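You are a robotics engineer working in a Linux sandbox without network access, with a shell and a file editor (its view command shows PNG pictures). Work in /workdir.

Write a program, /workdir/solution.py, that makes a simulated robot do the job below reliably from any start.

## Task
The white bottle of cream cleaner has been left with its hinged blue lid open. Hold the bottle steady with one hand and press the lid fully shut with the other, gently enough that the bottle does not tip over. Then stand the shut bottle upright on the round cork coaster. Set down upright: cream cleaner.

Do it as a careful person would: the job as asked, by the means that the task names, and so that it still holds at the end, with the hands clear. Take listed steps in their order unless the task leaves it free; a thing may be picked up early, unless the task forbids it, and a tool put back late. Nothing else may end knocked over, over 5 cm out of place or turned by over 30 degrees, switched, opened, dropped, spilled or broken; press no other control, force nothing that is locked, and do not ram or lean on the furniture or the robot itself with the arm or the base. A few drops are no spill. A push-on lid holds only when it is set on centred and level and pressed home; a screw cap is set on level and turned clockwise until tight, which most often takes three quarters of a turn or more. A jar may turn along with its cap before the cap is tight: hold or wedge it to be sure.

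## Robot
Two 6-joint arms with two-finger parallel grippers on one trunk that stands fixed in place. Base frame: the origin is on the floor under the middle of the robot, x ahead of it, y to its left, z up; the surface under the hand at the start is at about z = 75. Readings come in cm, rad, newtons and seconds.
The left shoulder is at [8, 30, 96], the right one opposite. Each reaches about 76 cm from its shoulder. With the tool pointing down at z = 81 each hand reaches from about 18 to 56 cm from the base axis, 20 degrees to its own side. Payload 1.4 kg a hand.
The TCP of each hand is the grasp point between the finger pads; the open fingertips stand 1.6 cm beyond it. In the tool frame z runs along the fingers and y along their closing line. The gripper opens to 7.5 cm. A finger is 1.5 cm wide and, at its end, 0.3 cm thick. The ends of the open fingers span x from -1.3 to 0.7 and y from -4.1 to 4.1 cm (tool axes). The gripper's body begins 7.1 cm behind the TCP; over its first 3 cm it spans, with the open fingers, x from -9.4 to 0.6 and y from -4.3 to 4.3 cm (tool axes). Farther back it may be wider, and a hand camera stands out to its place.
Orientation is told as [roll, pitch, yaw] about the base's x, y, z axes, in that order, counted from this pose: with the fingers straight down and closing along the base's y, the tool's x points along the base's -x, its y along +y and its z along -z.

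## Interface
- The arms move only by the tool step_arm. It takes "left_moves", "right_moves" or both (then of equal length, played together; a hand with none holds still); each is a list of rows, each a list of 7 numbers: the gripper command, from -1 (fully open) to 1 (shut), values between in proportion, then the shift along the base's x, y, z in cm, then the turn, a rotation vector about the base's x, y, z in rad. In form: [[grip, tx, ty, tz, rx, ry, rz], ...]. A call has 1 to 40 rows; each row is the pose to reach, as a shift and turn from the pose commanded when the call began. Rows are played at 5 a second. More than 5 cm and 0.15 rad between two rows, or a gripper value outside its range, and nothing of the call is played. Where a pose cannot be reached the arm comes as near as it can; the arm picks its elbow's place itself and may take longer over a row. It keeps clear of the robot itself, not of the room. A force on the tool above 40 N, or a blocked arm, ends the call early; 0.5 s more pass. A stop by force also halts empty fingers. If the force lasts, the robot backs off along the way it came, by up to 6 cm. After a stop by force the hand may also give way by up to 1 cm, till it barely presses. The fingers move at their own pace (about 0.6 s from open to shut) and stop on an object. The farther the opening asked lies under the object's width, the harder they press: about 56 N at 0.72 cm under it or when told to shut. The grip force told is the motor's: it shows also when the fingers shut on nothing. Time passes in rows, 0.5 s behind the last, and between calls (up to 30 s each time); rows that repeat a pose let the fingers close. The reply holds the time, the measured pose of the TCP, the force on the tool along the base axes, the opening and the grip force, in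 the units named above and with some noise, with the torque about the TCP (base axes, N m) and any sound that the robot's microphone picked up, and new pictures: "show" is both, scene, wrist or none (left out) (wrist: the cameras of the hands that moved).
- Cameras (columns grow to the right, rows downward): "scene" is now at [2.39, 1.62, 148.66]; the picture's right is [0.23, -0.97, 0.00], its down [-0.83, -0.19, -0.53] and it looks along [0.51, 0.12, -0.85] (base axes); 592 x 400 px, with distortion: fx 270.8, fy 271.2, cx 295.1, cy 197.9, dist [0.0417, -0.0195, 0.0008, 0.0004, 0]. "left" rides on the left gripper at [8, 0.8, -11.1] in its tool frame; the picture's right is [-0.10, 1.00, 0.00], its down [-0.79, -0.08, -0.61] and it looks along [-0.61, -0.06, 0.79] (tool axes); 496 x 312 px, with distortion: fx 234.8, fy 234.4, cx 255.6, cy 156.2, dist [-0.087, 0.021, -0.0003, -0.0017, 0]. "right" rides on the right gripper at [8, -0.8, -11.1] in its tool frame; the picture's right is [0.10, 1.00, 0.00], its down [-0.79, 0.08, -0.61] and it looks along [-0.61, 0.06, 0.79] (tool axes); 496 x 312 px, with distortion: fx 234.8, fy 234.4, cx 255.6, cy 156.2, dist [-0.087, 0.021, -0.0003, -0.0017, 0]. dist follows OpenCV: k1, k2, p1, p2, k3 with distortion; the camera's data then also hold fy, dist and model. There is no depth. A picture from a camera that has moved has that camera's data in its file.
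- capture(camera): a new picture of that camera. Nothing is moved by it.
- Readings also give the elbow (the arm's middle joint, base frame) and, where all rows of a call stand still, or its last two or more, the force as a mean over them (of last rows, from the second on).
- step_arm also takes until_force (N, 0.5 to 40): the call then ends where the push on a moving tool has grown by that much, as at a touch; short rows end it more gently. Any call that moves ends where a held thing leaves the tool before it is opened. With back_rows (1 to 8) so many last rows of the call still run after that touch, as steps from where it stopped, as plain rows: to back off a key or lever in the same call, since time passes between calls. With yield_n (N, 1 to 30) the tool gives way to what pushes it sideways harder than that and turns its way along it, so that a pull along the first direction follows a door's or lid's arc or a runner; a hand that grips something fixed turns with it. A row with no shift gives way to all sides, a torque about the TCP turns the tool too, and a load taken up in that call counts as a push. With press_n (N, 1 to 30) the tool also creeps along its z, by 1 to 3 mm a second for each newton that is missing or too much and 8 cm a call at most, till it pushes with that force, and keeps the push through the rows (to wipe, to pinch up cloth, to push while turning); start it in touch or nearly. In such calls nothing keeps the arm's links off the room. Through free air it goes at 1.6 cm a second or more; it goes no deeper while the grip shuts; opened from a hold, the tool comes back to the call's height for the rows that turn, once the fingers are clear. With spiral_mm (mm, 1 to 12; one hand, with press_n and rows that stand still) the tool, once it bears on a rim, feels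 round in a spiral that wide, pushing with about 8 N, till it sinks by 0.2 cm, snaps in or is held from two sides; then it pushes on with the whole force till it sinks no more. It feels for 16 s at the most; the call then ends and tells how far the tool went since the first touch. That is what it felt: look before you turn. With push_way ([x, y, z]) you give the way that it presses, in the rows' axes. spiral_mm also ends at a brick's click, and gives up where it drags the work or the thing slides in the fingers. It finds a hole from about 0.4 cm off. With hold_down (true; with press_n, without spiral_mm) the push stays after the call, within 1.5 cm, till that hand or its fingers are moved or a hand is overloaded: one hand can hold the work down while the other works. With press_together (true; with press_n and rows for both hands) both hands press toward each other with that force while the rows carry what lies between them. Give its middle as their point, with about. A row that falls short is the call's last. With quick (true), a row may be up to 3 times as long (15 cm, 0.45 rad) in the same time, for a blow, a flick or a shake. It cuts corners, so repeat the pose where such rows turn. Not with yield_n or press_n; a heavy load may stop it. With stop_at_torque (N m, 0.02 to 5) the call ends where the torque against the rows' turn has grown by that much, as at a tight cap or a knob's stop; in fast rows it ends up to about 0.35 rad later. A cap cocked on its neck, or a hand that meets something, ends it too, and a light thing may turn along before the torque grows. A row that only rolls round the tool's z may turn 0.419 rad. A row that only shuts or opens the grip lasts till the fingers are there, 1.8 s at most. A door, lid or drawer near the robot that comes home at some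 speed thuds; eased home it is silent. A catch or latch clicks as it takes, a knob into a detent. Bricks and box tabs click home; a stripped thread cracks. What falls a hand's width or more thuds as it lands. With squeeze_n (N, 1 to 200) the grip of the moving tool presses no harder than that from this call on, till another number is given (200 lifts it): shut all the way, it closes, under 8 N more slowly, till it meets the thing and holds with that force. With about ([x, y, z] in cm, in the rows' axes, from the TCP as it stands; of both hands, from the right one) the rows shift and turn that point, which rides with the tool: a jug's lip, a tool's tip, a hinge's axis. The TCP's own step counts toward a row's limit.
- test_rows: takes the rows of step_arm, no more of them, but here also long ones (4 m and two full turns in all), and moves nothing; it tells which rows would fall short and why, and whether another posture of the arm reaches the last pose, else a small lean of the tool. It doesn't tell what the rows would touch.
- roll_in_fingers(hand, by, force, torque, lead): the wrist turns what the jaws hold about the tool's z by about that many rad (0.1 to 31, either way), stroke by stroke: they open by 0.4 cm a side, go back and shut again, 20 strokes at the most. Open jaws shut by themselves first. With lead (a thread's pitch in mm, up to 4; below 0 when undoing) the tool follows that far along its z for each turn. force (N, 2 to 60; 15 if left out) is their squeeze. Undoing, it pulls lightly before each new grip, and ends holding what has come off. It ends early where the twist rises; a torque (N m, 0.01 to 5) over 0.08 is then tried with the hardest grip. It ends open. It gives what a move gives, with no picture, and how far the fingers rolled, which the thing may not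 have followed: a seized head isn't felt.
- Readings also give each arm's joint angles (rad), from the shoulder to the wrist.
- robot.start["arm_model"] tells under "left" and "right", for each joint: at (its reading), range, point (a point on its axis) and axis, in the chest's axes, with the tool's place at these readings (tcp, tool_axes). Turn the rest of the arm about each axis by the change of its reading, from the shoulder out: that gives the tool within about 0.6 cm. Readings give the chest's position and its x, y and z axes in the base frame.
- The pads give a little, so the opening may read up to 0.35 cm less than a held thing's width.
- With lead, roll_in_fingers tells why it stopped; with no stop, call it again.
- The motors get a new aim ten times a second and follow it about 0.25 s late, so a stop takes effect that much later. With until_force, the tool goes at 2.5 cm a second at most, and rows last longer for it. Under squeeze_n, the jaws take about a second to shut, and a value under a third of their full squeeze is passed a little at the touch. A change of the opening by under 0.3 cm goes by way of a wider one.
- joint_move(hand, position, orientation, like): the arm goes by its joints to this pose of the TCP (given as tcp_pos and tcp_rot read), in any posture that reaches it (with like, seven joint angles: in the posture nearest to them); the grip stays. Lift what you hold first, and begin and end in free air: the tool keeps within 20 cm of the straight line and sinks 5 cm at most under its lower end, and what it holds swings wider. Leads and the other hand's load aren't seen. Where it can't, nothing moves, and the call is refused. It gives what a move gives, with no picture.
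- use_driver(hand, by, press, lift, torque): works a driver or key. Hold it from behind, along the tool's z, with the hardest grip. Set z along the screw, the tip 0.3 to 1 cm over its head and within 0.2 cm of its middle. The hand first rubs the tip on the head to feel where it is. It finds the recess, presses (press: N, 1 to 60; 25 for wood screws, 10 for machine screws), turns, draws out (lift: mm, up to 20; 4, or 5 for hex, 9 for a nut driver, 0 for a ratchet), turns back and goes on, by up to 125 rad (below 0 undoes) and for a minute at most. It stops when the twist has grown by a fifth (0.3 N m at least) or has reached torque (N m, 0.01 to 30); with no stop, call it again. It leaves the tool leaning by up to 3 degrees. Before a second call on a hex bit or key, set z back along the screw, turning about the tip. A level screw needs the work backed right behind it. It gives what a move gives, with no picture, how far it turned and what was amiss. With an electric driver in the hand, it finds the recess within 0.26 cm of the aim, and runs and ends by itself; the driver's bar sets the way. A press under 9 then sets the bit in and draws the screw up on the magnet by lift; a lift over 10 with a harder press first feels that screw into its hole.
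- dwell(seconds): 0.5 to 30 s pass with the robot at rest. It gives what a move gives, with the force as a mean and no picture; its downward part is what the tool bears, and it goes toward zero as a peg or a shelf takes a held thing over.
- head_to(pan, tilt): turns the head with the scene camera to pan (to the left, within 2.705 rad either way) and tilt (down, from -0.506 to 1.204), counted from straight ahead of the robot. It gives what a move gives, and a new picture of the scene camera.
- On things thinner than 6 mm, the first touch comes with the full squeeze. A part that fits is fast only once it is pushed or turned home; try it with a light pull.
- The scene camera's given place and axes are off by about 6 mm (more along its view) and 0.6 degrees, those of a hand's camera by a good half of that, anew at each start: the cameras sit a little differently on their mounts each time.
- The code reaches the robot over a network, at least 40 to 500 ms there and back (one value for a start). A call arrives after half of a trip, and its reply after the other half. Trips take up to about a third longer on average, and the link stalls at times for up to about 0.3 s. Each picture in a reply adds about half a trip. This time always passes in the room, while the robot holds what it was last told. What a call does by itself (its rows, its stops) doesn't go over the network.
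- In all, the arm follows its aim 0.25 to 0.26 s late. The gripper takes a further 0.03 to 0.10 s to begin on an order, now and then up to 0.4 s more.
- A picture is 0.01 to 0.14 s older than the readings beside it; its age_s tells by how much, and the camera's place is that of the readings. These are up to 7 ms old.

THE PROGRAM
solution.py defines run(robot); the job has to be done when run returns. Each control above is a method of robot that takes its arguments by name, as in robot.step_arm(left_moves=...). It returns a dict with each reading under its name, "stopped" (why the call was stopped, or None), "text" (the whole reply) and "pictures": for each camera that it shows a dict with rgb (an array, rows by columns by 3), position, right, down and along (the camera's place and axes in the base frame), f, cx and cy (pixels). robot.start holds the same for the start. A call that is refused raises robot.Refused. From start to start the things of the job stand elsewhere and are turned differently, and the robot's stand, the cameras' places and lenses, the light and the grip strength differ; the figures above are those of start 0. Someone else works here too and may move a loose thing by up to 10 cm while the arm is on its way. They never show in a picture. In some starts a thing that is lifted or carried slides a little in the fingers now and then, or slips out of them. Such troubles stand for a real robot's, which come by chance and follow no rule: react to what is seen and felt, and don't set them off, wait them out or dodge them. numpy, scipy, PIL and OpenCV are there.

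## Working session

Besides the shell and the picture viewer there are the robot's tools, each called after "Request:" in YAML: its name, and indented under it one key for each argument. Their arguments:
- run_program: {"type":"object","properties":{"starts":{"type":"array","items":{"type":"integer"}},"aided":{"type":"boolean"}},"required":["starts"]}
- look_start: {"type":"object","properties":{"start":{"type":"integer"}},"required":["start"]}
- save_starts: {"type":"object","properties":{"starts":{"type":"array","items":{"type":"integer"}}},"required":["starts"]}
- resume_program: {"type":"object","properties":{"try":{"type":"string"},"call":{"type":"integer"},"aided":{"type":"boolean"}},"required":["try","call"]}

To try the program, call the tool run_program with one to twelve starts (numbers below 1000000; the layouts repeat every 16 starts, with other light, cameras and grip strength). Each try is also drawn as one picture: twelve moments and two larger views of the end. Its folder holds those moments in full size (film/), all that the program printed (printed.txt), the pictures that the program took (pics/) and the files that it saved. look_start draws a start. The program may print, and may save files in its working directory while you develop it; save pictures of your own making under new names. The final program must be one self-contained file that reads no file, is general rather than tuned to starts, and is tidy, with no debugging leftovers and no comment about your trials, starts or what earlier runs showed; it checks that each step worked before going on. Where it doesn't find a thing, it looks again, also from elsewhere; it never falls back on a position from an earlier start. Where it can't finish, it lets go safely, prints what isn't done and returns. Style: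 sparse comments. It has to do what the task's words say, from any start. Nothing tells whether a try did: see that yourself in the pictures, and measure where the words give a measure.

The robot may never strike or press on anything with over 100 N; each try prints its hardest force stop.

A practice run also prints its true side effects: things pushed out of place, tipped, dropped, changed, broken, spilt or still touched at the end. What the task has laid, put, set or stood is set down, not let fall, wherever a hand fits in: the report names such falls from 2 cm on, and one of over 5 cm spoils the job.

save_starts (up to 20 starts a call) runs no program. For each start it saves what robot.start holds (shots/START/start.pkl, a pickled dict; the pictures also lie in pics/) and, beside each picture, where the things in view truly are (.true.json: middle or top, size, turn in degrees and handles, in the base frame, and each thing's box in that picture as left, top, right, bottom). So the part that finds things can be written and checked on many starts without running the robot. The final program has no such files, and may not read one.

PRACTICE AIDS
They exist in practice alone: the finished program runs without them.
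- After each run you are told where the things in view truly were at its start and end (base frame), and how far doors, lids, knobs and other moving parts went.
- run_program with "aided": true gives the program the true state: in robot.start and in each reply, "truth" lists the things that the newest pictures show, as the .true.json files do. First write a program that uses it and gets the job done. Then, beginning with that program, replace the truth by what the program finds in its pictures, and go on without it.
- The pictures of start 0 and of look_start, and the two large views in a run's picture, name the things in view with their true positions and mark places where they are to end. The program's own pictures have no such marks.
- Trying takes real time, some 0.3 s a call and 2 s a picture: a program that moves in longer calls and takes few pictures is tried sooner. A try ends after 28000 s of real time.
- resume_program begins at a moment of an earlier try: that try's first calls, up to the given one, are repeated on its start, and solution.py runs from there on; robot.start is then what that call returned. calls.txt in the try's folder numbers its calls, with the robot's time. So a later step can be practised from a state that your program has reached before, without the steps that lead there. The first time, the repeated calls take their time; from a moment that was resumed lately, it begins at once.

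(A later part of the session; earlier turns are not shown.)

Request:
run_program:
  starts: [1,17,20,23,24,26,31,25]
  aided: true

```text
start 1: the program ran to its end; ended at 121 s after 67 calls; force stops 0; side effects: none; picture: runs/021_start1/film.png
truly, at the start (base frame, cm): cream cleaner middle [42.1, -5.8, 85.3], turned -180.0 degrees; cream cleaner flip lid middle [42.1, -7.8, 97.7], turned to 80.0 degrees (shut 0.0, open 150.0); coaster top [38.5, 5.4, 75.6], turned -162.0 degrees; mug middle [56.5, -40.0, 79.7], turned -125.0 degrees; coaster middle [38.5, 5.4, 75.3], turned -162.0 degrees; sundries drawer middle [44.7, -45.2, 63.8], slid to 0.0 (shut 0.0, open 31.0); cutlery drawer middle [44.7, 13.5, 63.8], slid to 0.0 (shut 0.0, open 31.0); tea bag middle [57.5, -56.5, 76.1]; saucer middle [57.5, -56.5, 76.0], turned -90.0 degrees; face cloth middle [72.4, 39.3, 76.4], its own corners [[58.9, 34.6, 77.3], [59.1, 43.7, 77.3], [85.3, 43.6, 77.0], [85.0, 34.4, 76.7]], 36% lying open; white tray middle [72.6, 37.9, 75.8], turned -87.0 degrees; water bottle middle [77.4, -18.9, 85.4], turned 162.0 degrees; bottle cap middle [77.4, -18.9, 95.5], turned 162.0 degrees; kettle lid middle [79.1, 9.7, 92.5], turned -13.0 degrees
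truly, at the end (base frame, cm): cream cleaner middle [38.1, 5.3, 85.8], turned 129.0 degrees; cream cleaner flip lid middle [38.1, 5.3, 96.6], turned to -0.0 degrees (shut 0.0, open 150.0); mug middle [56.5, -40.0, 79.7], turned -125.0 degrees; coaster middle [38.5, 5.4, 75.3], turned -162.0 degrees; cutlery drawer middle [44.7, 13.5, 63.8], slid to 0.0 (shut 0.0, open 31.0); sundries drawer middle [44.7, -45.2, 63.8], slid to 0.0 (shut 0.0, open 31.0); tea bag middle [57.5, -56.5, 76.1]; saucer middle [57.5, -56.5, 76.0], turned -90.0 degrees; face cloth middle [72.4, 39.3, 76.4], its own corners [[58.9, 34.6, 77.3], [59.1, 43.7, 77.3], [85.3, 43.6, 77.0], [85.0, 34.4, 76.7]], 36% lying open; white tray middle [72.6, 37.9, 75.8], turned -87.0 degrees; bottle cap middle [77.4, -18.9, 95.5], turned 162.0 degrees
truly, parts that move: cream cleaner flip lid turns from 0 (shut) to 150 (open) degrees: 80 at the start, -0 to 80 on the way, -0 at the end; sundries drawer slides from 0 (shut) to 310 (open) mm: 0 at the start, 0 to 0 on the way, 0 at the end; cutlery drawer slides from 0 (shut) to 310 (open) mm: 0 at the start, 0 to 0 on the way, 0 at the end
Trouble: the bottle has slipped
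Done: the lid is shut and the bottle stands on the coaster.

start 17: the program ran to its end; ended at 98 s after 45 calls; force stops 0; side effects: none; picture: runs/021_start17/film.png
truly, at the start (base frame, cm): cream cleaner middle [42.1, -5.8, 85.3], turned -180.0 degrees; cream cleaner flip lid middle [42.1, -7.8, 97.7], turned to 80.0 degrees (shut 0.0, open 150.0); coaster top [38.5, 5.4, 75.6], turned -162.0 degrees; mug middle [56.5, -40.0, 79.7], turned -125.0 degrees; coaster middle [38.5, 5.4, 75.3], turned -162.0 degrees; sundries drawer middle [44.7, -45.2, 63.8], slid to 0.0 (shut 0.0, open 31.0); cutlery drawer middle [44.7, 13.5, 63.8], slid to 0.0 (shut 0.0, open 31.0); tea bag middle [57.5, -56.5, 76.1]; saucer middle [57.5, -56.5, 76.0], turned -90.0 degrees; face cloth middle [72.4, 39.3, 76.4], its own corners [[58.9, 34.6, 77.3], [59.1, 43.7, 77.3], [85.3, 43.6, 77.0], [85.0, 34.4, 76.7]], 36% lying open; white tray middle [72.6, 37.9, 75.8], turned -87.0 degrees; water bottle middle [77.4, -18.9, 85.4], turned 162.0 degrees; bottle cap middle [77.4, -18.9, 95.5], turned 162.0 degrees; kettle lid middle [79.1, 9.7, 92.5], turned -13.0 degrees
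truly, at the end (base frame, cm): cream cleaner middle [37.8, 5.6, 85.8], turned 137.0 degrees; cream cleaner flip lid middle [37.8, 5.6, 96.6], turned to -0.0 degrees (shut 0.0, open 150.0); mug middle [56.5, -40.0, 79.7], turned -125.0 degrees; coaster middle [38.5, 5.4, 75.3], turned -162.0 degrees; cutlery drawer middle [44.7, 13.5, 63.8], slid to 0.0 (shut 0.0, open 31.0); sundries drawer middle [44.7, -45.2, 63.8], slid to 0.0 (shut 0.0, open 31.0); tea bag middle [57.5, -56.5, 76.1]; saucer middle [57.5, -56.5, 76.0], turned -90.0 degrees; face cloth middle [72.4, 39.3, 76.4], its own corners [[58.9, 34.6, 77.3], [59.1, 43.7, 77.3], [85.3, 43.6, 77.0], [85.0, 34.4, 76.7]], 36% lying open; white tray middle [72.6, 37.9, 75.8], turned -87.0 degrees; bottle cap middle [77.4, -18.9, 95.5], turned 162.0 degrees
truly, parts that move: cream cleaner flip lid turns from 0 (shut) to 150 (open) degrees: 80 at the start, -0 to 80 on the way, -0 at the end; sundries drawer slides from 0 (shut) to 310 (open) mm: 0 at the start, 0 to 0 on the way, 0 at the end; cutlery drawer slides from 0 (shut) to 310 (open) mm: 0 at the start, 0 to 0 on the way, 0 at the end
Done: the lid is shut and the bottle stands on the coaster.

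start 20: the program ran to its end; ended at 92 s after 50 calls; force stops 0; side effects: none; picture: runs/021_start20/film.png
truly, at the start (base frame, cm): cream cleaner middle [44.4, -1.0, 85.3], turned 93.0 degrees; cream cleaner flip lid middle [42.4, -1.1, 97.7], turned to 80.0 degrees (shut 0.0, open 150.0); coaster top [48.2, 16.8, 75.6], turned 38.0 degrees; mug middle [56.5, -30.0, 79.7], turned -125.0 degrees; coaster middle [48.2, 16.8, 75.3], turned 38.0 degrees; sundries drawer middle [44.7, -35.2, 63.8], slid to 0.0 (shut 0.0, open 31.0); cutlery drawer middle [44.7, 23.5, 63.8], slid to 0.0 (shut 0.0, open 31.0); tea bag middle [57.5, -46.5, 76.1]; saucer middle [57.5, -46.5, 76.0], turned -90.0 degrees; sugar bowl lid middle [57.0, -63.5, 82.6], turned -90.0 degrees; sugar bowl middle [57.0, -63.5, 78.2], turned -90.0 degrees; white tray middle [72.6, 47.9, 75.8], turned -87.0 degrees; face cloth middle [72.4, 49.3, 76.4], its own corners [[58.9, 44.6, 77.3], [59.1, 53.7, 77.3], [85.3, 53.6, 77.0], [85.0, 44.4, 76.7]], 36% lying open; kettle lid middle [79.1, 19.7, 92.5], turned -13.0 degrees; kettle base middle [78.9, 19.8, 76.1], turned -13.0 degrees; steel kettle middle [81.6, 19.2, 85.2], turned -13.0 degrees
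truly, at the end (base frame, cm): cream cleaner middle [48.3, 17.0, 85.8], turned 92.0 degrees; cream cleaner flip lid middle [48.3, 17.0, 96.6], turned to -0.0 degrees (shut 0.0, open 150.0); coaster top [48.2, 16.8, 75.6], turned 38.0 degrees; mug middle [56.5, -30.0, 79.7], turned -125.0 degrees; coaster middle [48.2, 16.8, 75.3], turned 38.0 degrees; tea bag middle [57.5, -46.5, 76.1]; saucer middle [57.5, -46.5, 76.0], turned -90.0 degrees; sundries drawer middle [44.7, -35.2, 63.8], slid to 0.0 (shut 0.0, open 31.0); cutlery drawer middle [44.7, 23.5, 63.8], slid to 0.0 (shut 0.0, open 31.0); sugar bowl lid middle [57.0, -63.5, 82.6], turned -90.0 degrees; sugar bowl middle [57.0, -63.5, 78.2], turned -90.0 degrees
truly, parts that move: cream cleaner flip lid turns from 0 (shut) to 150 (open) degrees: 80 at the start, -0 to 80 on the way, -0 at the end; sundries drawer slides from 0 (shut) to 310 (open) mm: 0 at the start, 0 to 0 on the way, 0 at the end; cutlery drawer slides from 0 (shut) to 310 (open) mm: 0 at the start, 0 to 0 on the way, 0 at the end; kettle switch turns from 0 (shut) to 14 (open) degrees: 0 at the start, 0 to 0 on the way, 0 at the end
Done: the lid is shut and the bottle stands on the coaster.

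start 23: the program ran to its end; ended at 90 s after 46 calls; force stops 0; side effects: none; picture: runs/021_start23/film.png
truly, at the start (base frame, cm): cream cleaner middle [41.8, -3.4, 85.3], turned 19.0 degrees; cream cleaner flip lid middle [41.1, -1.5, 97.7], turned to 80.0 degrees (shut 0.0, open 150.0); coaster top [48.9, 10.5, 75.6], turned -90.0 degrees; mug middle [61.5, -30.0, 79.7], turned -125.0 degrees; coaster middle [48.9, 10.5, 75.3], turned -90.0 degrees; sundries drawer middle [49.7, -35.2, 63.8], slid to 0.0 (shut 0.0, open 31.0); cutlery drawer middle [49.7, 23.5, 63.8], slid to 0.0 (shut 0.0, open 31.0); saucer middle [62.5, -46.5, 76.0], turned -90.0 degrees; sugar bowl lid middle [62.0, -63.5, 82.6], turned -90.0 degrees; sugar bowl middle [62.0, -63.5, 78.2], turned -90.0 degrees; white tray middle [77.6, 47.9, 75.8], turned -87.0 degrees; face cloth middle [77.4, 49.3, 76.4], its own corners [[63.9, 44.6, 77.3], [64.1, 53.7, 77.3], [90.3, 53.6, 77.0], [90.0, 44.4, 76.7]], 36% lying open
truly, at the end (base frame, cm): cream cleaner middle [48.3, 10.5, 85.8], turned 58.0 degrees; cream cleaner flip lid middle [48.3, 10.5, 96.6], turned to -0.0 degrees (shut 0.0, open 150.0); mug middle [61.5, -30.0, 79.7], turned -125.0 degrees; coaster middle [48.9, 10.6, 75.3], turned -90.0 degrees; cutlery drawer middle [49.7, 23.5, 63.8], slid to 0.0 (shut 0.0, open 31.0); tea bag middle [62.5, -46.5, 76.1]; saucer middle [62.5, -46.5, 76.0], turned -90.0 degrees; sundries drawer middle [49.7, -35.2, 63.8], slid to 0.0 (shut 0.0, open 31.0); sugar bowl lid middle [62.0, -63.5, 82.6], turned -90.0 degrees
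truly, parts that move: cream cleaner flip lid turns from 0 (shut) to 150 (open) degrees: 80 at the start, -0 to 80 on the way, -0 at the end; sundries drawer slides from 0 (shut) to 310 (open) mm: 0 at the start, 0 to 0 on the way, 0 at the end; cutlery drawer slides from 0 (shut) to 310 (open) mm: 0 at the start, 0 to 0 on the way, 0 at the end; kettle switch turns from 0 (shut) to 14 (open) degrees: 0 at the start, 0 to 0 on the way, 0 at the end
Done: the lid is shut and the bottle stands on the coaster.

start 24: the program ran to its end; ended at 111 s after 67 calls; force stops 0; side effects: none; picture: runs/021_start24/film.png
truly, at the start (base frame, cm): cream cleaner middle [52.2, -6.6, 85.3], turned 81.0 degrees; cream cleaner flip lid middle [50.2, -6.3, 97.7], turned to 80.0 degrees (shut 0.0, open 150.0); coaster top [52.9, 13.6, 75.6], turned 109.0 degrees; coaster middle [52.9, 13.6, 75.3], turned 109.0 degrees; mug middle [66.5, -40.0, 79.7], turned -125.0 degrees; sundries drawer middle [54.7, -45.2, 63.8], slid to 0.0 (shut 0.0, open 31.0); cutlery drawer middle [54.7, 13.5, 63.8], slid to 0.0 (shut 0.0, open 31.0); tea bag middle [67.5, -56.5, 76.1]; saucer middle [67.5, -56.5, 76.0], turned -90.0 degrees
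truly, at the end (base frame, cm): cream cleaner middle [53.1, 13.5, 85.8], turned 86.0 degrees; cream cleaner flip lid middle [53.1, 13.5, 96.6], turned to -0.0 degrees (shut 0.0, open 150.0); coaster top [52.9, 13.6, 75.6], turned 109.0 degrees; coaster middle [52.9, 13.6, 75.3], turned 109.0 degrees; mug middle [66.5, -40.0, 79.7], turned -125.0 degrees; sundries drawer middle [54.7, -45.2, 63.8], slid to 0.0 (shut 0.0, open 31.0)
truly, parts that move: cream cleaner flip lid turns from 0 (shut) to 150 (open) degrees: 80 at the start, -0 to 80 on the way, -0 at the end; sundries drawer slides from 0 (shut) to 310 (open) mm: 0 at the start, 0 to 0 on the way, 0 at the end; cutlery drawer slides from 0 (shut) to 310 (open) mm: 0 at the start, 0 to 0 on the way, 0 at the end
Trouble: the right arm was stopped in row 5 (right hand): the held thing left the tool; the commanded pose is now the measured one
Done: the lid is shut and the bottle stands on the coaster.

start 26: the program ran to its end; ended at 84 s after 53 calls; force stops 0; side effects: none; picture: runs/021_start26/film.png
truly, at the start (base frame, cm): cream cleaner middle [47.9, -7.8, 85.3], turned 83.0 degrees; cream cleaner flip lid middle [45.9, -7.5, 97.7], turned to 80.0 degrees (shut 0.0, open 150.0); coaster top [48.6, 13.2, 75.6], turned 41.0 degrees; coaster middle [48.6, 13.2, 75.3], turned 41.0 degrees; mug middle [61.5, -40.0, 79.7], turned -125.0 degrees; sundries drawer middle [49.7, -45.2, 63.8], slid to 0.0 (shut 0.0, open 31.0); cutlery drawer middle [49.7, 13.5, 63.8], slid to 0.0 (shut 0.0, open 31.0); tea bag middle [62.5, -56.5, 76.1]; saucer middle [62.5, -56.5, 76.0], turned -90.0 degrees; face cloth middle [77.4, 39.3, 76.4], its own corners [[63.9, 34.6, 77.3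], [64.1, 43.7, 77.3], [90.3, 43.6, 77.0], [90.0, 34.4, 76.7]], 36% lying open; white tray middle [77.6, 37.9, 75.8], turned -87.0 degrees; water bottle middle [82.4, -18.9, 85.4], turned 162.0 degrees; bottle cap middle [82.4, -18.9, 95.5], turned 162.0 degrees
truly, at the end (base frame, cm): cream cleaner middle [48.2, 13.7, 85.8], turned 82.0 degrees; cream cleaner flip lid middle [48.3, 13.7, 96.6], turned to -0.0 degrees (shut 0.0, open 150.0); mug middle [61.5, -40.0, 79.7], turned -125.0 degrees; coaster middle [48.6, 13.3, 75.3], turned 41.0 degrees; sundries drawer middle [49.7, -45.2, 63.8], slid to 0.0 (shut 0.0, open 31.0); tea bag middle [62.5, -56.5, 76.1]; saucer middle [62.5, -56.5, 76.0], turned -90.0 degrees; cutlery drawer middle [49.7, 13.5, 63.8], slid to 0.0 (shut 0.0, open 31.0)
truly, parts that move: cream cleaner flip lid turns from 0 (shut) to 150 (open) degrees: 80 at the start, -0 to 80 on the way, -0 at the end; sundries drawer slides from 0 (shut) to 310 (open) mm: 0 at the start, 0 to 0 on the way, 0 at the end; cutlery drawer slides from 0 (shut) to 310 (open) mm: 0 at the start, 0 to 0 on the way, 0 at the end; kettle switch turns from 0 (shut) to 14 (open) degrees: 0 at the start, 0 to 0 on the way, 0 at the end
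Done: the lid is shut and the bottle stands on the coaster.

start 31: the program ran to its end; ended at 101 s after 50 calls; force stops 0; side effects: none; picture: runs/021_start31/film.png
truly, at the start (base frame, cm): cream cleaner middle [41.2, -10.8, 85.3], turned -174.0 degrees; cream cleaner flip lid middle [41.4, -12.8, 97.7], turned to 80.0 degrees (shut 0.0, open 150.0); coaster top [44.2, 19.8, 75.6], turned -152.0 degrees; coaster middle [44.2, 19.8, 75.3], turned -152.0 degrees; mug middle [61.5, -35.0, 79.7], turned -125.0 degrees; sundries drawer middle [49.7, -40.2, 63.8], slid to 0.0 (shut 0.0, open 31.0); cutlery drawer middle [49.7, 18.5, 63.8], slid to 0.0 (shut 0.0, open 31.0); tea bag middle [62.5, -51.5, 76.1]; saucer middle [62.5, -51.5, 76.0], turned -90.0 degrees; white tray middle [77.6, 42.9, 75.8], turned -87.0 degrees; face cloth middle [77.4, 44.3, 76.4], its own corners [[63.9, 39.6, 77.3], [64.1, 48.7, 77.3], [90.3, 48.6, 77.0], [90.0, 39.4, 76.7]], 36% lying open; sugar bowl lid middle [62.0, -68.5, 82.6], turned -90.0 degrees
truly, at the end (base frame, cm): cream cleaner middle [43.4, 20.1, 85.8], turned -107.0 degrees; cream cleaner flip lid middle [43.4, 20.1, 96.6], turned to -0.0 degrees (shut 0.0, open 150.0); coaster middle [44.2, 19.8, 75.3], turned -152.0 degrees; mug middle [61.5, -35.0, 79.7], turned -125.0 degrees; sundries drawer middle [49.7, -40.2, 63.8], slid to 0.0 (shut 0.0, open 31.0); tea bag middle [62.5, -51.5, 76.1]; saucer middle [62.5, -51.5, 76.0], turned -90.0 degrees; cutlery drawer middle [49.7, 18.5, 63.8], slid to 0.0 (shut 0.0, open 31.0)
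truly, parts that move: cream cleaner flip lid turns from 0 (shut) to 150 (open) degrees: 80 at the start, -0 to 80.3 on the way, -0 at the end; sundries drawer slides from 0 (shut) to 310 (open) mm: 0 at the start, 0 to 0 on the way, 0 at the end; cutlery drawer slides from 0 (shut) to 310 (open) mm: 0 at the start, 0 to 0 on the way, 0 at the end
Done: the lid is shut and the bottle stands on the coaster.

start 25: the program ran to its end; ended at 87 s after 43 calls; force stops 0; side effects: none; picture: runs/021_start25/film.png
truly, at the start (base frame, cm): cream cleaner middle [50.6, -6.5, 85.3], turned 12.0 degrees; cream cleaner flip lid middle [50.2, -4.5, 97.7], turned to 80.0 degrees (shut 0.0, open 150.0); coaster top [42.0, 8.3, 75.6], turned 7.0 degrees; mug middle [61.5, -40.0, 79.7], turned -125.0 degrees; coaster middle [42.0, 8.3, 75.3], turned 7.0 degrees; sundries drawer middle [49.7, -45.2, 63.8], slid to 0.0 (shut 0.0, open 31.0); cutlery drawer middle [49.7, 13.5, 63.8], slid to 0.0 (shut 0.0, open 31.0); tea bag middle [62.5, -56.5, 76.1]; saucer middle [62.5, -56.5, 76.0], turned -90.0 degrees; face cloth middle [77.4, 39.3, 76.4], its own corners [[63.9, 34.6, 77.3], [64.1, 43.7, 77.3], [90.3, 43.6, 77.0], [90.0, 34.4, 76.7]], 36% lying open; white tray middle [77.6, 37.9, 75.8], turned -87.0 degrees; water bottle middle [82.4, -18.9, 85.4], turned 162.0 degrees; bottle cap middle [82.4, -18.9, 95.5], turned 162.0 degrees
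truly, at the end (base frame, cm): cream cleaner middle [42.0, 8.5, 85.8], turned 71.0 degrees; cream cleaner flip lid middle [42.0, 8.4, 96.6], turned to -0.0 degrees (shut 0.0, open 150.0); mug middle [61.5, -40.0, 79.7], turned -125.0 degrees; coaster middle [42.0, 8.4, 75.3], turned 7.0 degrees; sundries drawer middle [49.7, -45.2, 63.8], slid to 0.0 (shut 0.0, open 31.0); tea bag middle [62.5, -56.5, 76.1]; saucer middle [62.5, -56.5, 76.0], turned -90.0 degrees; cutlery drawer middle [49.7, 13.5, 63.8], slid to 0.0 (shut 0.0, open 31.0)
truly, parts that move: cream cleaner flip lid turns from 0 (shut) to 150 (open) degrees: 80 at the start, -0 to 80 on the way, -0 at the end; sundries drawer slides from 0 (shut) to 310 (open) mm: 0 at the start, 0 to 0 on the way, 0 at the end; cutlery drawer slides from 0 (shut) to 310 (open) mm: 0 at the start, 0 to 0 on the way, 0 at the end; kettle switch turns from 0 (shut) to 14 (open) degrees: 0 at the start, 0 to 0 on the way, 0 at the end
Done: the lid is shut and the bottle stands on the coaster.
```

```bash
cd /workdir && ls && wc -l dev/p*.py && cat dev/p0_head.py dev/p1_vision.py
```

```text
__pycache__
dbg.txt
dev
pics
runs
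shots
solution.py
start0
summ.py
   78 dev/p0_head.py
  317 dev/p1_vision.py
  180 dev/p2_arm.py
  172 dev/p2_arm_old.py
  466 dev/p3_job.py
  407 dev/p3_job_old.py
 1620 total
"""Hold the cream cleaner, press its lid shut, and stand it on the cork coaster.

Lengths are in cm, angles in rad. A hand's true pose differs from its readings, so
each hand is steered by what its own camera sees, in the frame of its own readings.
"""
import itertools
from collections import namedtuple
from dataclasses import dataclass, replace

import cv2
import numpy as np
from scipy.spatial.transform import Rotation as Rot

deg = np.radians
UP = np.array([0.0, 0.0, 1.0])
DOWN_POSE = np.diag([-1.0, 1.0, -1.0])
TABLE = 75.0
COASTER_RADIUS, COASTER_HEIGHT = 5.0, 0.6

# The bottle's frame: origin under its middle, x along its width, y toward the hinge.
# Body sections: height, half width, half thickness, squareness.
BODY = np.array([[0.0, 3.7, 2.0, 2.75], [0.6, 4.0, 2.3, 2.75], [14.2, 4.0, 2.3, 2.75],
                 [15.5, 3.73, 2.16, 2.5], [17.0, 2.79, 1.92, 2.25], [18.5, 1.82, 1.82, 2.0]])
CAP_RADIUS = 2.0
COLLAR, LID = (19.1, 20.5), (20.6, 21.5)
HINGE = np.array([0.0, 2.0, 20.7])
# Label patches: face (+1 is the hinge's side), half width, bottom, top, blue inside (+1) or outside.
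LABELS = [(-1, 3.75, 2.0, 7.35, 1), (-1, 3.75, 10.55, 13.37, 1),
          (1, 3.49, 2.45, 11.71, 1), (1, 3.2, 2.7, 10.75, -1)]
ON_BODY, ON_LABEL, ON_COLLAR, ON_LID = range(4)


class Failed(Exception):
    """A step of the job could not be done."""


# ---------------------------------------------------------------- geometry

def norm(v):
    return float(np.linalg.norm(v))


def apart(a, b):
    """Distance over the table."""
    return norm(a[:2] - b[:2])


def unit(v):
    return v / (np.linalg.norm(v, axis=-1, keepdims=True) + 1e-12)


def turn(vector):
    return Rot.from_rotvec(vector).as_matrix()


def rotvec(R):
    return Rot.from_matrix(R).as_rotvec()


def level(angle):
    return np.stack([np.cos(angle), np.sin(angle), 0 * angle], -1)


def bearing(v):
    return float(np.arctan2(v[1], v[0]))


def wrap(angle):
    return (angle + np.pi) % (2 * np.pi) - np.pi


def tool_axes(heading, dip):
    """Fingers toward `heading` and `dip` under the level, their closing line level."""
    z = np.cos(dip) * level(heading) - np.sin(dip) * UP
    y = level(heading + np.pi / 2)
    return np.column_stack([np.cross(y, z), y, z])


# ---------------------------------------------------------------- vision

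class View:
    """A picture freed of distortion, with its camera."""

    def __init__(self, pic, on_hand):
        self.on_hand = on_hand
        self.eye = np.array(pic["position"], float)
        self.axes = np.array([pic["right"], pic["down"], pic["along"]], float)
        self.focal = np.array([pic["f"], pic.get("fy", pic["f"])])
        self.centre = np.array([pic["cx"], pic["cy"]])
        self.size = np.array(pic["rgb"].shape[1::-1])
        K = np.array([[self.focal[0], 0, pic["cx"]], [0, self.focal[1], pic["cy"]], [0, 0, 1]])
        dist = np.array(pic.get("dist", np.zeros(5)), float)
        maps = cv2.initUndistortRectifyMap(K, dist, None, K, tuple(self.size), cv2.CV_32FC1)
        rgb = cv2.remap(pic["rgb"].astype(np.float32), *maps, cv2.INTER_CUBIC, borderMode=cv2.BORDER_REPLICATE)
        self.rgb = cv2.GaussianBlur(np.maximum(rgb, 0), (0, 0), 0.6 if on_hand else 0.4)
        r, g, b = np.log(self.rgb + 6).transpose(2, 0, 1)
        violet = np.clip((b - g) - 2.5 * np.abs(g - r) - 0.1, 0, 0.25) * 4
        self.tones = np.dstack([r - g, b - r, g])  # redness, blueness, brightness
        self.blue = np.clip((b - r + 0.35) / 0.8, 0, 1) * (1 - violet)

    def project(self, points):
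        q = (points - self.eye) @ self.axes.T
        return q[..., :2] / np.maximum(q[..., 2:], 1e-3) * self.focal + self.centre

    def ray(self, pixel):
        return np.r_[(pixel - self.centre) / self.focal, 1] @ self.axes

    def at_height(self, pixel, z):
        ray = self.ray(pixel)
        return self.eye + ray * (z - self.eye[2]) / ray[2]

    def shows(self, pixels):
        # The gripper's body fills the last sixth of a hand camera's rows.
        end = self.size * [1, 0.83 if self.on_hand else 1] - 3
        return ((pixels > 2) & (pixels < end)).all(-1)


def sample(image, pixels):
    pixels = pixels.astype(np.float32)
    return cv2.remap(image, pixels[..., 0], pixels[..., 1], cv2.INTER_LINEAR, borderMode=cv2.BORDER_REPLICATE)


@dataclass
class Bottle:
    foot: np.ndarray
    R: np.ndarray
    lid: float
    match: float = 0.0  # share of the blue outline that the picture bears out
    score: float = 0.0

    def point(self, local):
        return self.foot + np.asarray(local, float) @ self.R.T

    @property
    def yaw(self):
        return bearing(self.R[:, 0])

    @property
    def tilt(self):
        return float(np.arccos(np.clip(self.R[2, 2], -1, 1)))


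def on_lid(local, lid):
    """Where points of the shut lid lie when it is open by `lid`."""
    return HINGE + (local - HINGE) @ turn([-lid, 0, 0]).T


def body_mesh():
    z = np.r_[np.arange(0.3, 14, 0.5), np.arange(14.2, 18.4, 0.4)]
    a, b, n = (np.interp(z, BODY[:, 0], BODY[:, k])[:, None] for k in (1, 2, 3))
    t = np.linspace(0, 2 * np.pi, 72, endpoint=False)
    r = (np.abs(np.cos(t)) ** n + np.abs(np.sin(t)) ** n) ** (-1 / n)
    points = np.stack([a * r * np.cos(t), b * r * np.sin(t), z[:, None] + 0 * r], -1)
    around = np.roll(points, -1, 1) - np.roll(points, 1, 1)
    return points, unit(np.cross(around, np.gradient(points, axis=0))), unit(around)


def label_edges():
    """Points on the labels' borders, with tangent, direction out of the blue and surface normal."""
    _, a, b, n = BODY[1]
    edges = []
    for face, w, low, high, blue in LABELS:
        def surface(x, z):
            x, z = np.broadcast_arrays(x, z)
            return np.stack([x, face * b * (1 - np.abs(x / a) ** n) ** (1 / n), z], -1)
        across = np.arange(-w + 0.25, w, 0.5)
        upward = np.arange(low + 0.25, high, 0.5)
        for x, z, dx, dz in ((across, low, 0, -1), (across, high, 0, 1), (w, upward, 1, 0), (-w, upward, -1, 0)):
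            p = surface(x, z)
            out = unit(surface(x + dx * 0.01, z + dz * 0.01) - p)
            along = unit(surface(x + dz * 0.01, z + dx * 0.01) - p)
            normal = unit(np.cross(along, out))
            edges.append(np.stack([p, along, blue * out, normal * np.sign(normal[:, 1:2]) * face]))
    return np.concatenate(edges, 1)


MESH, LABEL_EDGES = body_mesh(), label_edges()
RIM = level(np.linspace(0, 2 * np.pi, 32, endpoint=False))


def disc_outline(eye, low, high, on_neck):
    """Outline of the collar or the shut lid: points, tangents, outward directions."""
    middle = UP * (low + high) / 2
    front = RIM @ eye > CAP_RADIUS
    parts = []
    for z, side in ((low, -1), (high, 1)):
        face_shows = (eye[2] - z) * side > 0 and not (on_neck and side < 0)
        rim = RIM[front != face_shows]
        parts.append((CAP_RADIUS * rim + z * UP, np.cross(UP, rim), rim if face_shows else 0 * rim + side * UP))
    if norm(eye[:2]) > 0.5 * norm(eye - middle):
        for side in (-1, 1):
            out = np.tile(level(bearing(eye) + side * np.arccos(CAP_RADIUS / norm(eye[:2]))), (3, 1))
            parts.append((CAP_RADIUS * out + np.linspace(low, high, 5)[1:-1, None] * UP, 0 * out + UP, out))
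    return [np.concatenate(column) for column in zip(*parts)]


def covered(pixels, outline_pixels):
    hull = cv2.convexHull(outline_pixels.astype(np.float32))[:, 0]
    side = np.roll(hull, -1, 0) - hull
    inward = unit(np.column_stack([-side[:, 1], side[:, 0]]))
    return (((pixels[:, None] - hull) * inward).sum(-1) > -1.0).all(1)


def outline(view, bottle):
    """The bottle's visible edges: points, their pixels, outward normals in the picture, parts."""
    eye = bottle.R.T @ (view.eye - bottle.foot)
    points, normals, around = MESH
    facing = (normals * (eye - points)).sum(-1)
    row, col = np.nonzero(facing * np.roll(facing, -1, 1) < 0)
    nxt = (col + 1) % facing.shape[1]
    share = (facing[row, col] / (facing[row, col] - facing[row, nxt]))[:, None]
    p, n = (m[row, col] * (1 - share) + m[row, nxt] * share for m in (points, normals))
    foot = (facing[0] > 0.2 * norm(eye)).nonzero()[0][::3]
    body = [np.r_[p, points[0, foot] * [1, 1, 0.5]], np.r_[np.cross(n, eye - p), around[0, foot]], np.r_[n, 0 * points[0, foot] - UP]]
    seen = (LABEL_EDGES[3] * unit(eye - LABEL_EDGES[0])).sum(-1) > 0.25
    swing = turn([-bottle.lid, 0, 0])
    p, along, out = disc_outline(on_lid(eye, -bottle.lid), *LID, False)
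    parts = [body, LABEL_EDGES[:3, seen], disc_outline(eye, *COLLAR, True),
             [on_lid(p, bottle.lid), along @ swing.T, out @ swing.T]]
    part = np.concatenate([np.full(len(edges[0]), k) for k, edges in enumerate(parts)])
    p, along, out = (np.concatenate(column) for column in zip(*parts))
    plane = np.cross(along, p - eye)
    plane *= np.sign((plane * out).sum(-1, keepdims=True))
    p = bottle.point(p)
    pixels = view.project(p)
    keep = view.shows(pixels)
    for cover in (ON_COLLAR, ON_LID):
        keep &= (part == cover) | ~covered(pixels, pixels[part == cover])
    normal = unit((plane @ bottle.R.T @ view.axes.T)[:, :2])
    return p[keep], pixels[keep], normal[keep], part[keep]


def blue_step(inside, outside, part):
    """How well a change of colour suits a blue edge; the labels' thin lines show paler."""
    return np.clip((inside - outside - 0.03) * np.where(part == ON_LABEL, 6.0, 2.2), 0, 1)


def find_edges(view, pixels, normal, part, reach):
    """How far along its normal each edge truly lies, and how clearly it shows."""
    steps = np.arange(-reach - 2, reach + 2.01, 0.5)
    lines = pixels[:, None] + normal[:, None] * steps[:, None]
    colour, blue = sample(view.rgb, lines), sample(view.blue, lines)
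    slope = np.linalg.norm(colour[:, 5:-3] - colour[:, 3:-5], axis=2)
    inside, outside = np.maximum(blue[:, 1:-7], blue[:, 3:-5]), blue[:, 7:-1]
    kind = np.where(part[:, None] == ON_BODY, 0.5 * (outside < 0.5), blue_step(inside, outside, part[:, None]))
    strength = np.sqrt(slope) * kind * np.exp(-0.5 * (steps[4:-4] / reach) ** 2)
    rows, last = np.arange(len(part)), slope.shape[1] - 2
    best = np.clip(strength.argmax(1), 1, last)
    for _ in range(2):
        here = slope[rows, best]
        best = np.clip(best + (slope[rows, best + 1] > here) - (slope[rows, best - 1] > here), 1, last)
    a, b, c = (slope[rows, best + k] for k in (-1, 0, 1))
    offset = steps[4:-4][best] + 0.5 * np.clip(0.5 * (a - c) / np.minimum(a - 2 * b + c, -1e-6), -1, 1)
    return offset, np.clip(strength.max(1) / 3, 0, 1)


@dataclass
class Doubt:
    """How far the bottle may differ from what is expected."""
    tilt: float = deg(3.5)
    yaw: float = deg(4)
    height: float = 0.5
    lid: float = deg(30)


def refine(view, bottle, expected, doubt, reaches):
    """Fit the bottle's pose and lid angle to the picture's edges."""
    spread = np.array([doubt.tilt, doubt.tilt, doubt.yaw, doubt.height, doubt.lid])
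    eye_height = (view.eye - expected.foot) @ expected.R[:, 2]
    damping = np.diag(np.array([0.5, 0.5, 0.5, 5, 5, 5, 5]) ** 2)
    for reach in reaches:
        p, pixels, normal, part = outline(view, bottle)
        if (part != ON_BODY).sum() < 12:
            return replace(bottle, match=0.0, score=-np.inf)
        offset, weight = find_edges(view, pixels, normal, part, reach)
        depth = (p - view.eye) @ view.axes[2]
        slant = ((pixels - view.centre) * normal).sum(1, keepdims=True)
        pull = np.c_[normal * view.focal, -slant] @ view.axes / depth[:, None]
        pivot, up = bottle.point(15 * UP), bottle.R[:, 2]
        swing = np.cross(-bottle.R[:, 0], p - bottle.point(HINGE)) * (part == ON_LID)[:, None]
        J = np.c_[pull, np.cross(p - pivot, pull), (swing * pull).sum(1)]
        prior = np.zeros((5, 7))
        prior[:3, 3:6], prior[3, :6], prior[4, 6] = np.eye(3), np.r_[-up, np.cross(up, view.eye - pivot)], 1
        prior /= spread[:, None]
        miss = np.r_[rotvec(expected.R @ bottle.R.T), eye_height - (view.eye - bottle.foot) @ up,
                     expected.lid - bottle.lid] / spread
        step, scale = np.zeros(7), max(0.6, reach / 4)
        for slack in (2, 1, 1, 1):
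            w = 0.6 * weight ** 2 / (1 + ((offset - J @ step) / (scale * slack)) ** 2)
            step = np.linalg.solve((J.T * w) @ J + prior.T @ prior + damping, J.T @ (w * offset) + prior.T @ miss)
        R = turn(step[3:6]) @ bottle.R
        bottle = Bottle(pivot + step[:3] - 15 * R[:, 2], R, float(np.clip(bottle.lid + step[6], -0.1, 2.7)))
    support = weight * np.exp(-0.5 * (offset - J @ step) ** 2)
    return replace(bottle, match=float(support[part != ON_BODY].mean()),
                   score=float((support - 0.3).sum() - 0.25 * miss @ miss))


def slide(view, bottle, reach, stride):
    """Shift the bottle across the view to where its blue edges fit best."""
    _, pixels, normal, part = outline(view, bottle)
    blue = part != ON_BODY
    if blue.sum() < 12:
        return replace(bottle, score=-np.inf)
    grid = np.arange(-reach, reach + 0.01, stride)
    shifts = np.stack(np.meshgrid(grid, grid), -1).reshape(-1, 2)
    at, out = pixels[blue] + shifts[:, None], normal[blue] * stride
    contrast = blue_step(sample(view.blue, at - 0.9 * out), sample(view.blue, at + 1.4 * out), part[blue])
    scores = (contrast - 0.3) @ np.where(part[blue] == ON_LABEL, 0.6, 1.0)
    depth = (bottle.point(19 * UP) - view.eye) @ view.axes[2]
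    shift = shifts[scores.argmax()] / view.focal * depth @ view.axes[:2]
    return replace(bottle, foot=bottle.foot + shift, score=float(scores.max()))


def best_of(bottles, count):
    return sorted(bottles, key=lambda b: -b.score)[:count]


def best_fit(bottles):
    return max(filter(None, bottles), key=lambda b: b.score, default=None)


def find_bottle(view):
    """Search a picture of the scene camera for the bottle standing on the table."""
    mask = ((view.tones[..., 1] > 0.35) & (view.blue > 0.6)).astype(np.uint8)
    _, _, stats, centres = cv2.connectedComponentsWithStats(cv2.dilate(mask, np.ones((3, 3), np.uint8)))
    found = []
    for area, centre in zip(stats[1:, 4], centres[1:]):
        cap = view.at_height(centre, TABLE + LID[1])
        scale = view.focal[0] / norm(cap - view.eye)
        if view.ray(centre)[2] > -0.2 or not (10 < cap[0] and norm(cap[:2]) < 90 and 6 < area / scale ** 2 < 60):
            continue
        foot = np.r_[cap[:2], TABLE]
        guesses = [slide(view, Bottle(foot, turn(yaw * UP), lid), 9, 1.0)
                   for yaw in deg(np.arange(0, 360, 20)) for lid in deg([0, 45, 85, 130])]
        for guess in best_of(guesses, 8):
            cap = view.at_height(view.project(guess.point(19 * UP)), TABLE + 19)
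            guess = replace(guess, foot=cap - 19 * UP)
            found.append(refine(view, guess, guess, Doubt(deg(0.5), deg(30), 0.1), (3, 3, 2, 2, 2, 2)))
    return best_fit(b for b in found if b.match > 0.35)


def track_bottle(view, expected, reach, doubt):
    """Find the bottle up to `reach` pixels from where it is expected."""
    pivot = expected.point(19 * UP)
    sight = unit(pivot - view.eye)
    stride, reaches = (2.0, (6, 5, 4, 3, 3, 2, 2)) if view.on_hand else (1.0, (3, 3, 2, 2, 2, 2))
    guesses = []
    for roll, yaw, farther in itertools.product((-1, 0, 1), repeat=3):
        R = turn(roll * doubt.tilt * sight) @ expected.R @ turn(yaw * 1.5 * doubt.yaw * UP)
        foot = pivot + farther * 1.5 * sight - 19 * R[:, 2]
        guesses.append(slide(view, Bottle(foot, R, expected.lid), reach, stride))
    best = best_fit(refine(view, b, expected, doubt, reaches) for b in best_of(guesses, 4) + [expected])
    return best if best.match > 0.33 else None


def cork_rim(inside, outside):
    """Whether the tones on the two sides of an edge are those of cork on the table."""
    step = inside - outside
    return ((step[..., 0] > 0.12) & (step[..., 0] < 0.4) & (step[..., 1] < -0.2) & (np.abs(step[..., 2]) < 0.4)
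            & (outside[..., 0] < 0.2) & (outside[..., 1] < -0.15))


def find_coaster(view, near=None, within=4.0):
    """Top middle of the coaster, anywhere in reach or close to `near`; None if it isn't seen."""
    cell, border = 0.4, COASTER_RADIUS + 1
    low, high = ((10, -65), (92, 65)) if near is None else (near[:2] - within - border, near[:2] + within + border)
    x, y = np.meshgrid(np.arange(low[0], high[0], cell), np.arange(low[1], high[1], cell))
    grid = np.dstack([x, y, 0 * x + TABLE + COASTER_HEIGHT])
    pixels = view.project(grid)
    tones = sample(view.tones, pixels) * view.shows(pixels)[..., None]
    spokes = level(np.linspace(0, 2 * np.pi, 48, endpoint=False))
    votes = np.zeros_like(x)
    # Under the bottle, no more than a narrow ring of cork shows.
    radii = COASTER_RADIUS + np.array([0.7, -0.7, -1.8] if near is None else [0.7, -0.55])
    for spoke in spokes:
        outside, *insides = (np.roll(tones, -np.round(spoke[1::-1] * r / cell).astype(int), (0, 1)) for r in radii)
        votes += np.all([cork_rim(inside, outside) for inside in insides], 0) / len(spokes)
    edge = int(border / cell)
    votes = cv2.GaussianBlur(votes, (0, 0), 0.7)[edge:-edge, edge:-edge]
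    if votes.max() < 0.2:
        return None
    centre = grid[edge:-edge, edge:-edge].reshape(-1, 3)[votes.argmax()]
    radii = COASTER_RADIUS + np.linspace(-0.8, 0.8, 17)
    # On the near side, the outline is the coaster's lower edge.
    ring = spokes[:, None] * radii[:, None] - COASTER_HEIGHT * (spokes @ (view.eye - centre) > 0)[:, None, None] * UP
    for _ in range(6):
        profile = sample(view.tones, view.project(centre + ring))
        inside, outside = profile[:, :4].mean(1), profile[:, -4:].mean(1)
        good = cork_rim(inside, outside)
        cork = np.clip((profile[good, :, 0] - outside[good, :1]) / (inside - outside)[good, :1], 0, 1)
        offset, A = (cork.mean(1) - 0.5) * 1.7, spokes[good, :2]
        w = 1 / (1 + (offset / 0.3) ** 2)
        centre = centre + np.r_[np.linalg.solve((A.T * w) @ A + 0.1 * np.eye(2), A.T @ (w * offset)), 0]
    return centre if (np.abs(offset) < 0.3).sum() > (0.42 if near is None else 0.32) * len(spokes) else None
```

```bash
cd /workdir && cat dev/p2_arm.py
```

```text
# ---------------------------------------------------------------- arms

# Balls (x, y, z, radius) in the tool's frame that cover the gripper and its camera.
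HAND_BALLS = np.array([[-0.3, 0, 0, 1.6], [-2, 0, -3.5, 3.2], [-6.9, 2, -8.2, 3.2], [-6.9, -2, -8.2, 3.2],
                       [-1.9, 2, -8.2, 3.2], [-1.9, -2, -8.2, 3.2], [-4.4, 0, -13, 3.8], [8, 0, -11.1, 2.3]])
FINGERTIP = np.array([0.2, 0.0, 1.6])
CHEST_PLATE = np.array([[-8.0, -46, 79], [15, 46, 87]])
STIFFNESS = np.array([80, 80, 80, 10, 10, 10]) * 100.0  # of the joints, N cm/rad
FRICTION = np.array([0.004, 0.009, 0.009, 0.005, 0.006, 0.004])  # how far each joint trails its command
Posture = namedtuple("Posture", "angles axes points balls slack")


def between(a, b, share):
    return a[0] + (b[0] - a[0]) * share, turn(rotvec(b[1] @ a[1].T) * share) @ a[1]


def travel(a, b):
    """Length of a move, with turns counted by what they move the wrist."""
    return max(norm(b[0] - a[0]), 25 * norm(rotvec(b[1] @ a[1].T)))


def spaced(poses, gap):
    """Poses about `gap` apart along the way through `poses`, without the first."""
    return [between(a, b, share) for a, b in zip(poses, poses[1:])
            for share in np.linspace(0, 1, 2 + int(travel(a, b) / gap))[1:]]


def gap_between(balls, others):
    distances = np.linalg.norm(balls[:, None, :3] - others[:, :3], axis=2)
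    return float((distances - balls[:, 3:] - others[:, 3]).min())


def bottle_balls(bottle):
    heights, radii = [3, 7, 11, 14, 18, 21, 23], [4.4, 4.4, 4.4, 4.2, 3, 3, 3]
    return np.c_[bottle.point(np.outer(heights, UP)), radii]


class Arm:
    """Closed-form kinematics of one arm, sized from the robot's arm model."""

    def __init__(self, start, side):
        model = start["arm_model"][side]
        joints = [i for i, axis in enumerate(model["axis"]) if any(axis)]
        chest, origin = np.array(start["chest axes"]), np.array(start["chest position"])
        point, axis = np.array(model["point"])[joints] @ chest + origin, np.array(model["axis"])[joints] @ chest
        tcp, R = np.array(model["tcp"]) @ chest + origin, (np.array(model["tool_axes"]) @ chest).T
        wrist = point[5] + axis[5] * ((point[4] - point[5]) @ axis[5])
        self.wrist = R.T @ (wrist - tcp)
        self.base, self.lead = np.r_[point[0, :2], point[1, 2]], norm((point[1] - point[0])[:2])
        self.upper, self.fore, self.link = (norm(b - a) for a, b in zip(point[1:4], (point[2], point[3], wrist)))
        angles, axes, *_ = self.fold(tcp, R)
        self.sense = np.sign((axes * axis).sum(1))
        self.rest, self.at, self.limits = angles, np.array(model["at"])[joints], np.array(model["range"])[joints]

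    def fold(self, pos, R):
        wrist, z = pos + R @ self.wrist, R[:, 2]
        azimuth = bearing(wrist - self.base)
        ahead, across = level(azimuth), level(azimuth + np.pi / 2)
        link = unit(z - (z @ across) * across)
        shoulder, knuckle = self.base + self.lead * ahead, wrist - self.link * link

        def pitch(v):
            return np.arctan2(-v[2], v @ ahead)

        span = norm(knuckle - shoulder)
        rise = np.arccos(np.clip((self.upper ** 2 + span ** 2 - self.fore ** 2) / (2 * self.upper * span), -1, 1))
        upper = pitch(knuckle - shoulder) - rise
        elbow = shoulder + self.upper * (np.cos(upper) * ahead - np.sin(upper) * UP)
        fore, normal = pitch(knuckle - elbow), np.cross(link, across)
        side = np.cross(normal, z)
        angles = np.array([azimuth, upper, fore - upper, pitch(link) - fore, np.arcsin(np.clip(z @ across, -1, 1)),
                           np.arctan2(np.cross(side, R[:, 1]) @ z, side @ R[:, 1])])
        centres = np.r_[np.linspace(shoulder, elbow, 5)[1:], np.linspace(elbow, knuckle, 5)[1:], [wrist, wrist + 5 * normal]]
        balls = np.r_[np.c_[centres, np.full(len(centres), 4.4)], np.c_[pos + HAND_BALLS[:, :3] @ R.T, HAND_BALLS[:, 3]]]
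        return Posture(angles, np.array([UP, across, across, across, normal, z]),
                       np.array([self.base, shoulder, elbow, knuckle, wrist, wrist]), balls, self.upper + self.fore - span)

    def balls(self, pose):
        return self.fold(*pose).balls

    def turns(self, a, b):
        return wrap(self.fold(*b).angles - self.fold(*a).angles)

    def sag(self, pose):
        """How far each joint must lead to bear one newton at the TCP."""
        posture = self.fold(*pose)
        return np.cross(posture.axes, pose[0] - posture.points)[:, 2] / STIFFNESS

    def bent(self, pose, turns):
        posture, (pos, R) = self.fold(*pose), pose
        for point, axis, angle in zip(posture.points[::-1], posture.axes[::-1], turns[::-1]):
            S = turn(axis * angle)
            pos, R = point + S @ (pos - point), S @ R
        return pos, R

    def room(self, poses, obstacles=None):
        """The least room to spare at these poses; 3 degrees to a joint's limit count as 1 cm."""
        least = np.inf
        for pose in poses:
            angles, _, _, balls, slack = self.fold(*pose)
            q = self.at + self.sense * wrap(angles - self.rest)
            joints = np.minimum(q - self.limits[:, 0], self.limits[:, 1] - q).min() / deg(3)
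            plate = np.linalg.norm(balls[:, :3] - np.clip(balls[:, :3], *CHEST_PLATE), axis=1) - balls[:, 3]
            least = min(least, joints, 1.5 * slack, plate[3:].min(), (balls[:, 2] - balls[:, 3]).min() - TABLE,
                        np.inf if obstacles is None else gap_between(balls, obstacles))
        return least


class Hand:
    """One gripper: its readings, its camera and its moves."""

    def __init__(self, job, side):
        self.job, self.side, self.grip = job, side, -1.0
        self.outward = 1 if side == "left" else -1
        self.arm = Arm(job.robot.start, side)
        self.home = np.array([36.0, 33 * self.outward, TABLE + 25]), tool_axes(0.0, deg(45))
        self.load, self.drag = 0.0, np.zeros(6)
        self.aim = self.pose

    def read(self, name):
        return self.job.state[f"{self.side}_{name}"]

    @property
    def pose(self):
        return np.array(self.read("tcp_pos")), Rot.from_euler("xyz", self.read("tcp_rot")).as_matrix() @ DOWN_POSE

    @property
    def balls(self):
        return self.arm.balls(self.pose)

    def look(self):
        return View(self.job.robot.capture(camera=self.side)["pictures"][self.side], on_hand=True)

    def command(self, pose):
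        """What to command so that the soft joints come to rest at `pose`."""
        return self.arm.bent(pose, self.drag + self.load * self.arm.sag(pose))

    def strain(self):
        """The upward force that the hand exerts, from how far its joints trail."""
        sag = self.arm.sag(self.pose)
        return float((self.arm.turns(self.pose, self.aim) - self.drag) @ sag / (sag @ sag))

    def play(self, aims):
        aims = spaced([self.aim, *aims], 3.6)
        for part in (aims[k:k + 40] for k in range(0, len(aims), 40)):
            rows = [[self.grip, *map(float, np.r_[pos - self.aim[0], rotvec(R @ self.aim[1].T)])] for pos, R in part]
            self.job.state = self.job.robot.step_arm(**{f"{self.side}_moves": rows})
            self.aim = part[-1]
            if self.job.state["stopped"]:
                self.load, self.aim = 0.0, self.pose
                raise Failed(f"the {self.side} arm was {self.job.state['stopped']}")

    def move(self, poses, speed, loads=None, touching=False):
        """Go through `poses` at about `speed` cm/s in one call, bearing `loads` there."""
        poses, loads = [self.pose, *poses], [self.load, *(loads or [self.load] * len(poses))]
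        marks = np.cumsum([0] + [travel(a, b) + 1e-6 for a, b in zip(poses, poses[1:])])
        marks += 0.7 * np.cumsum(np.abs(np.diff(loads, prepend=loads[0])))
        t = np.linspace(0, 1, 1 + int(min(5 * marks[-1] / speed + 2, 38)))[1:]
        aims, last = [], poses[0]
        for mark in marks[-1] * (0.4 * t + 0.6 * t * t * (3 - 2 * t)):
            k = min(np.searchsorted(marks, mark), len(marks) - 1)
            pose = between(poses[k - 1], poses[k], (mark - marks[k - 1]) / (marks[k] - marks[k - 1]))
            self.drag = np.clip(self.drag + 2 * self.arm.turns(last, pose), -FRICTION, FRICTION)
            self.load, last = np.interp(mark, marks, loads), pose
            aims.append(self.command(pose))
        self.play(aims)
        dbg(self.side, "move err", self.pose[0] - poses[-1][0], np.degrees(rotvec(self.pose[1] @ poses[-1][1].T)), "load", float(self.load), self.strain(), "lead", norm(self.aim[0] - self.pose[0]), self.job.state.get("heard"))
        self.load = self.strain() if loads[-1] else 0.0
        if not touching:
            self.aim = self.command(self.pose)

    def relax(self):
        """Stop pulling at what the hand holds."""
        self.load = self.strain()
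        self.move([self.pose], 3.0, [0.0])

    def set_grip(self, grip, rows=4, **options):
        values, self.grip = np.linspace(self.grip, grip, rows + 1)[1:], grip
        rows = [[float(value)] + [0.0] * 6 for value in [*values, grip]]
        self.job.state = self.job.robot.step_arm(**{f"{self.side}_moves": rows}, **options)
```

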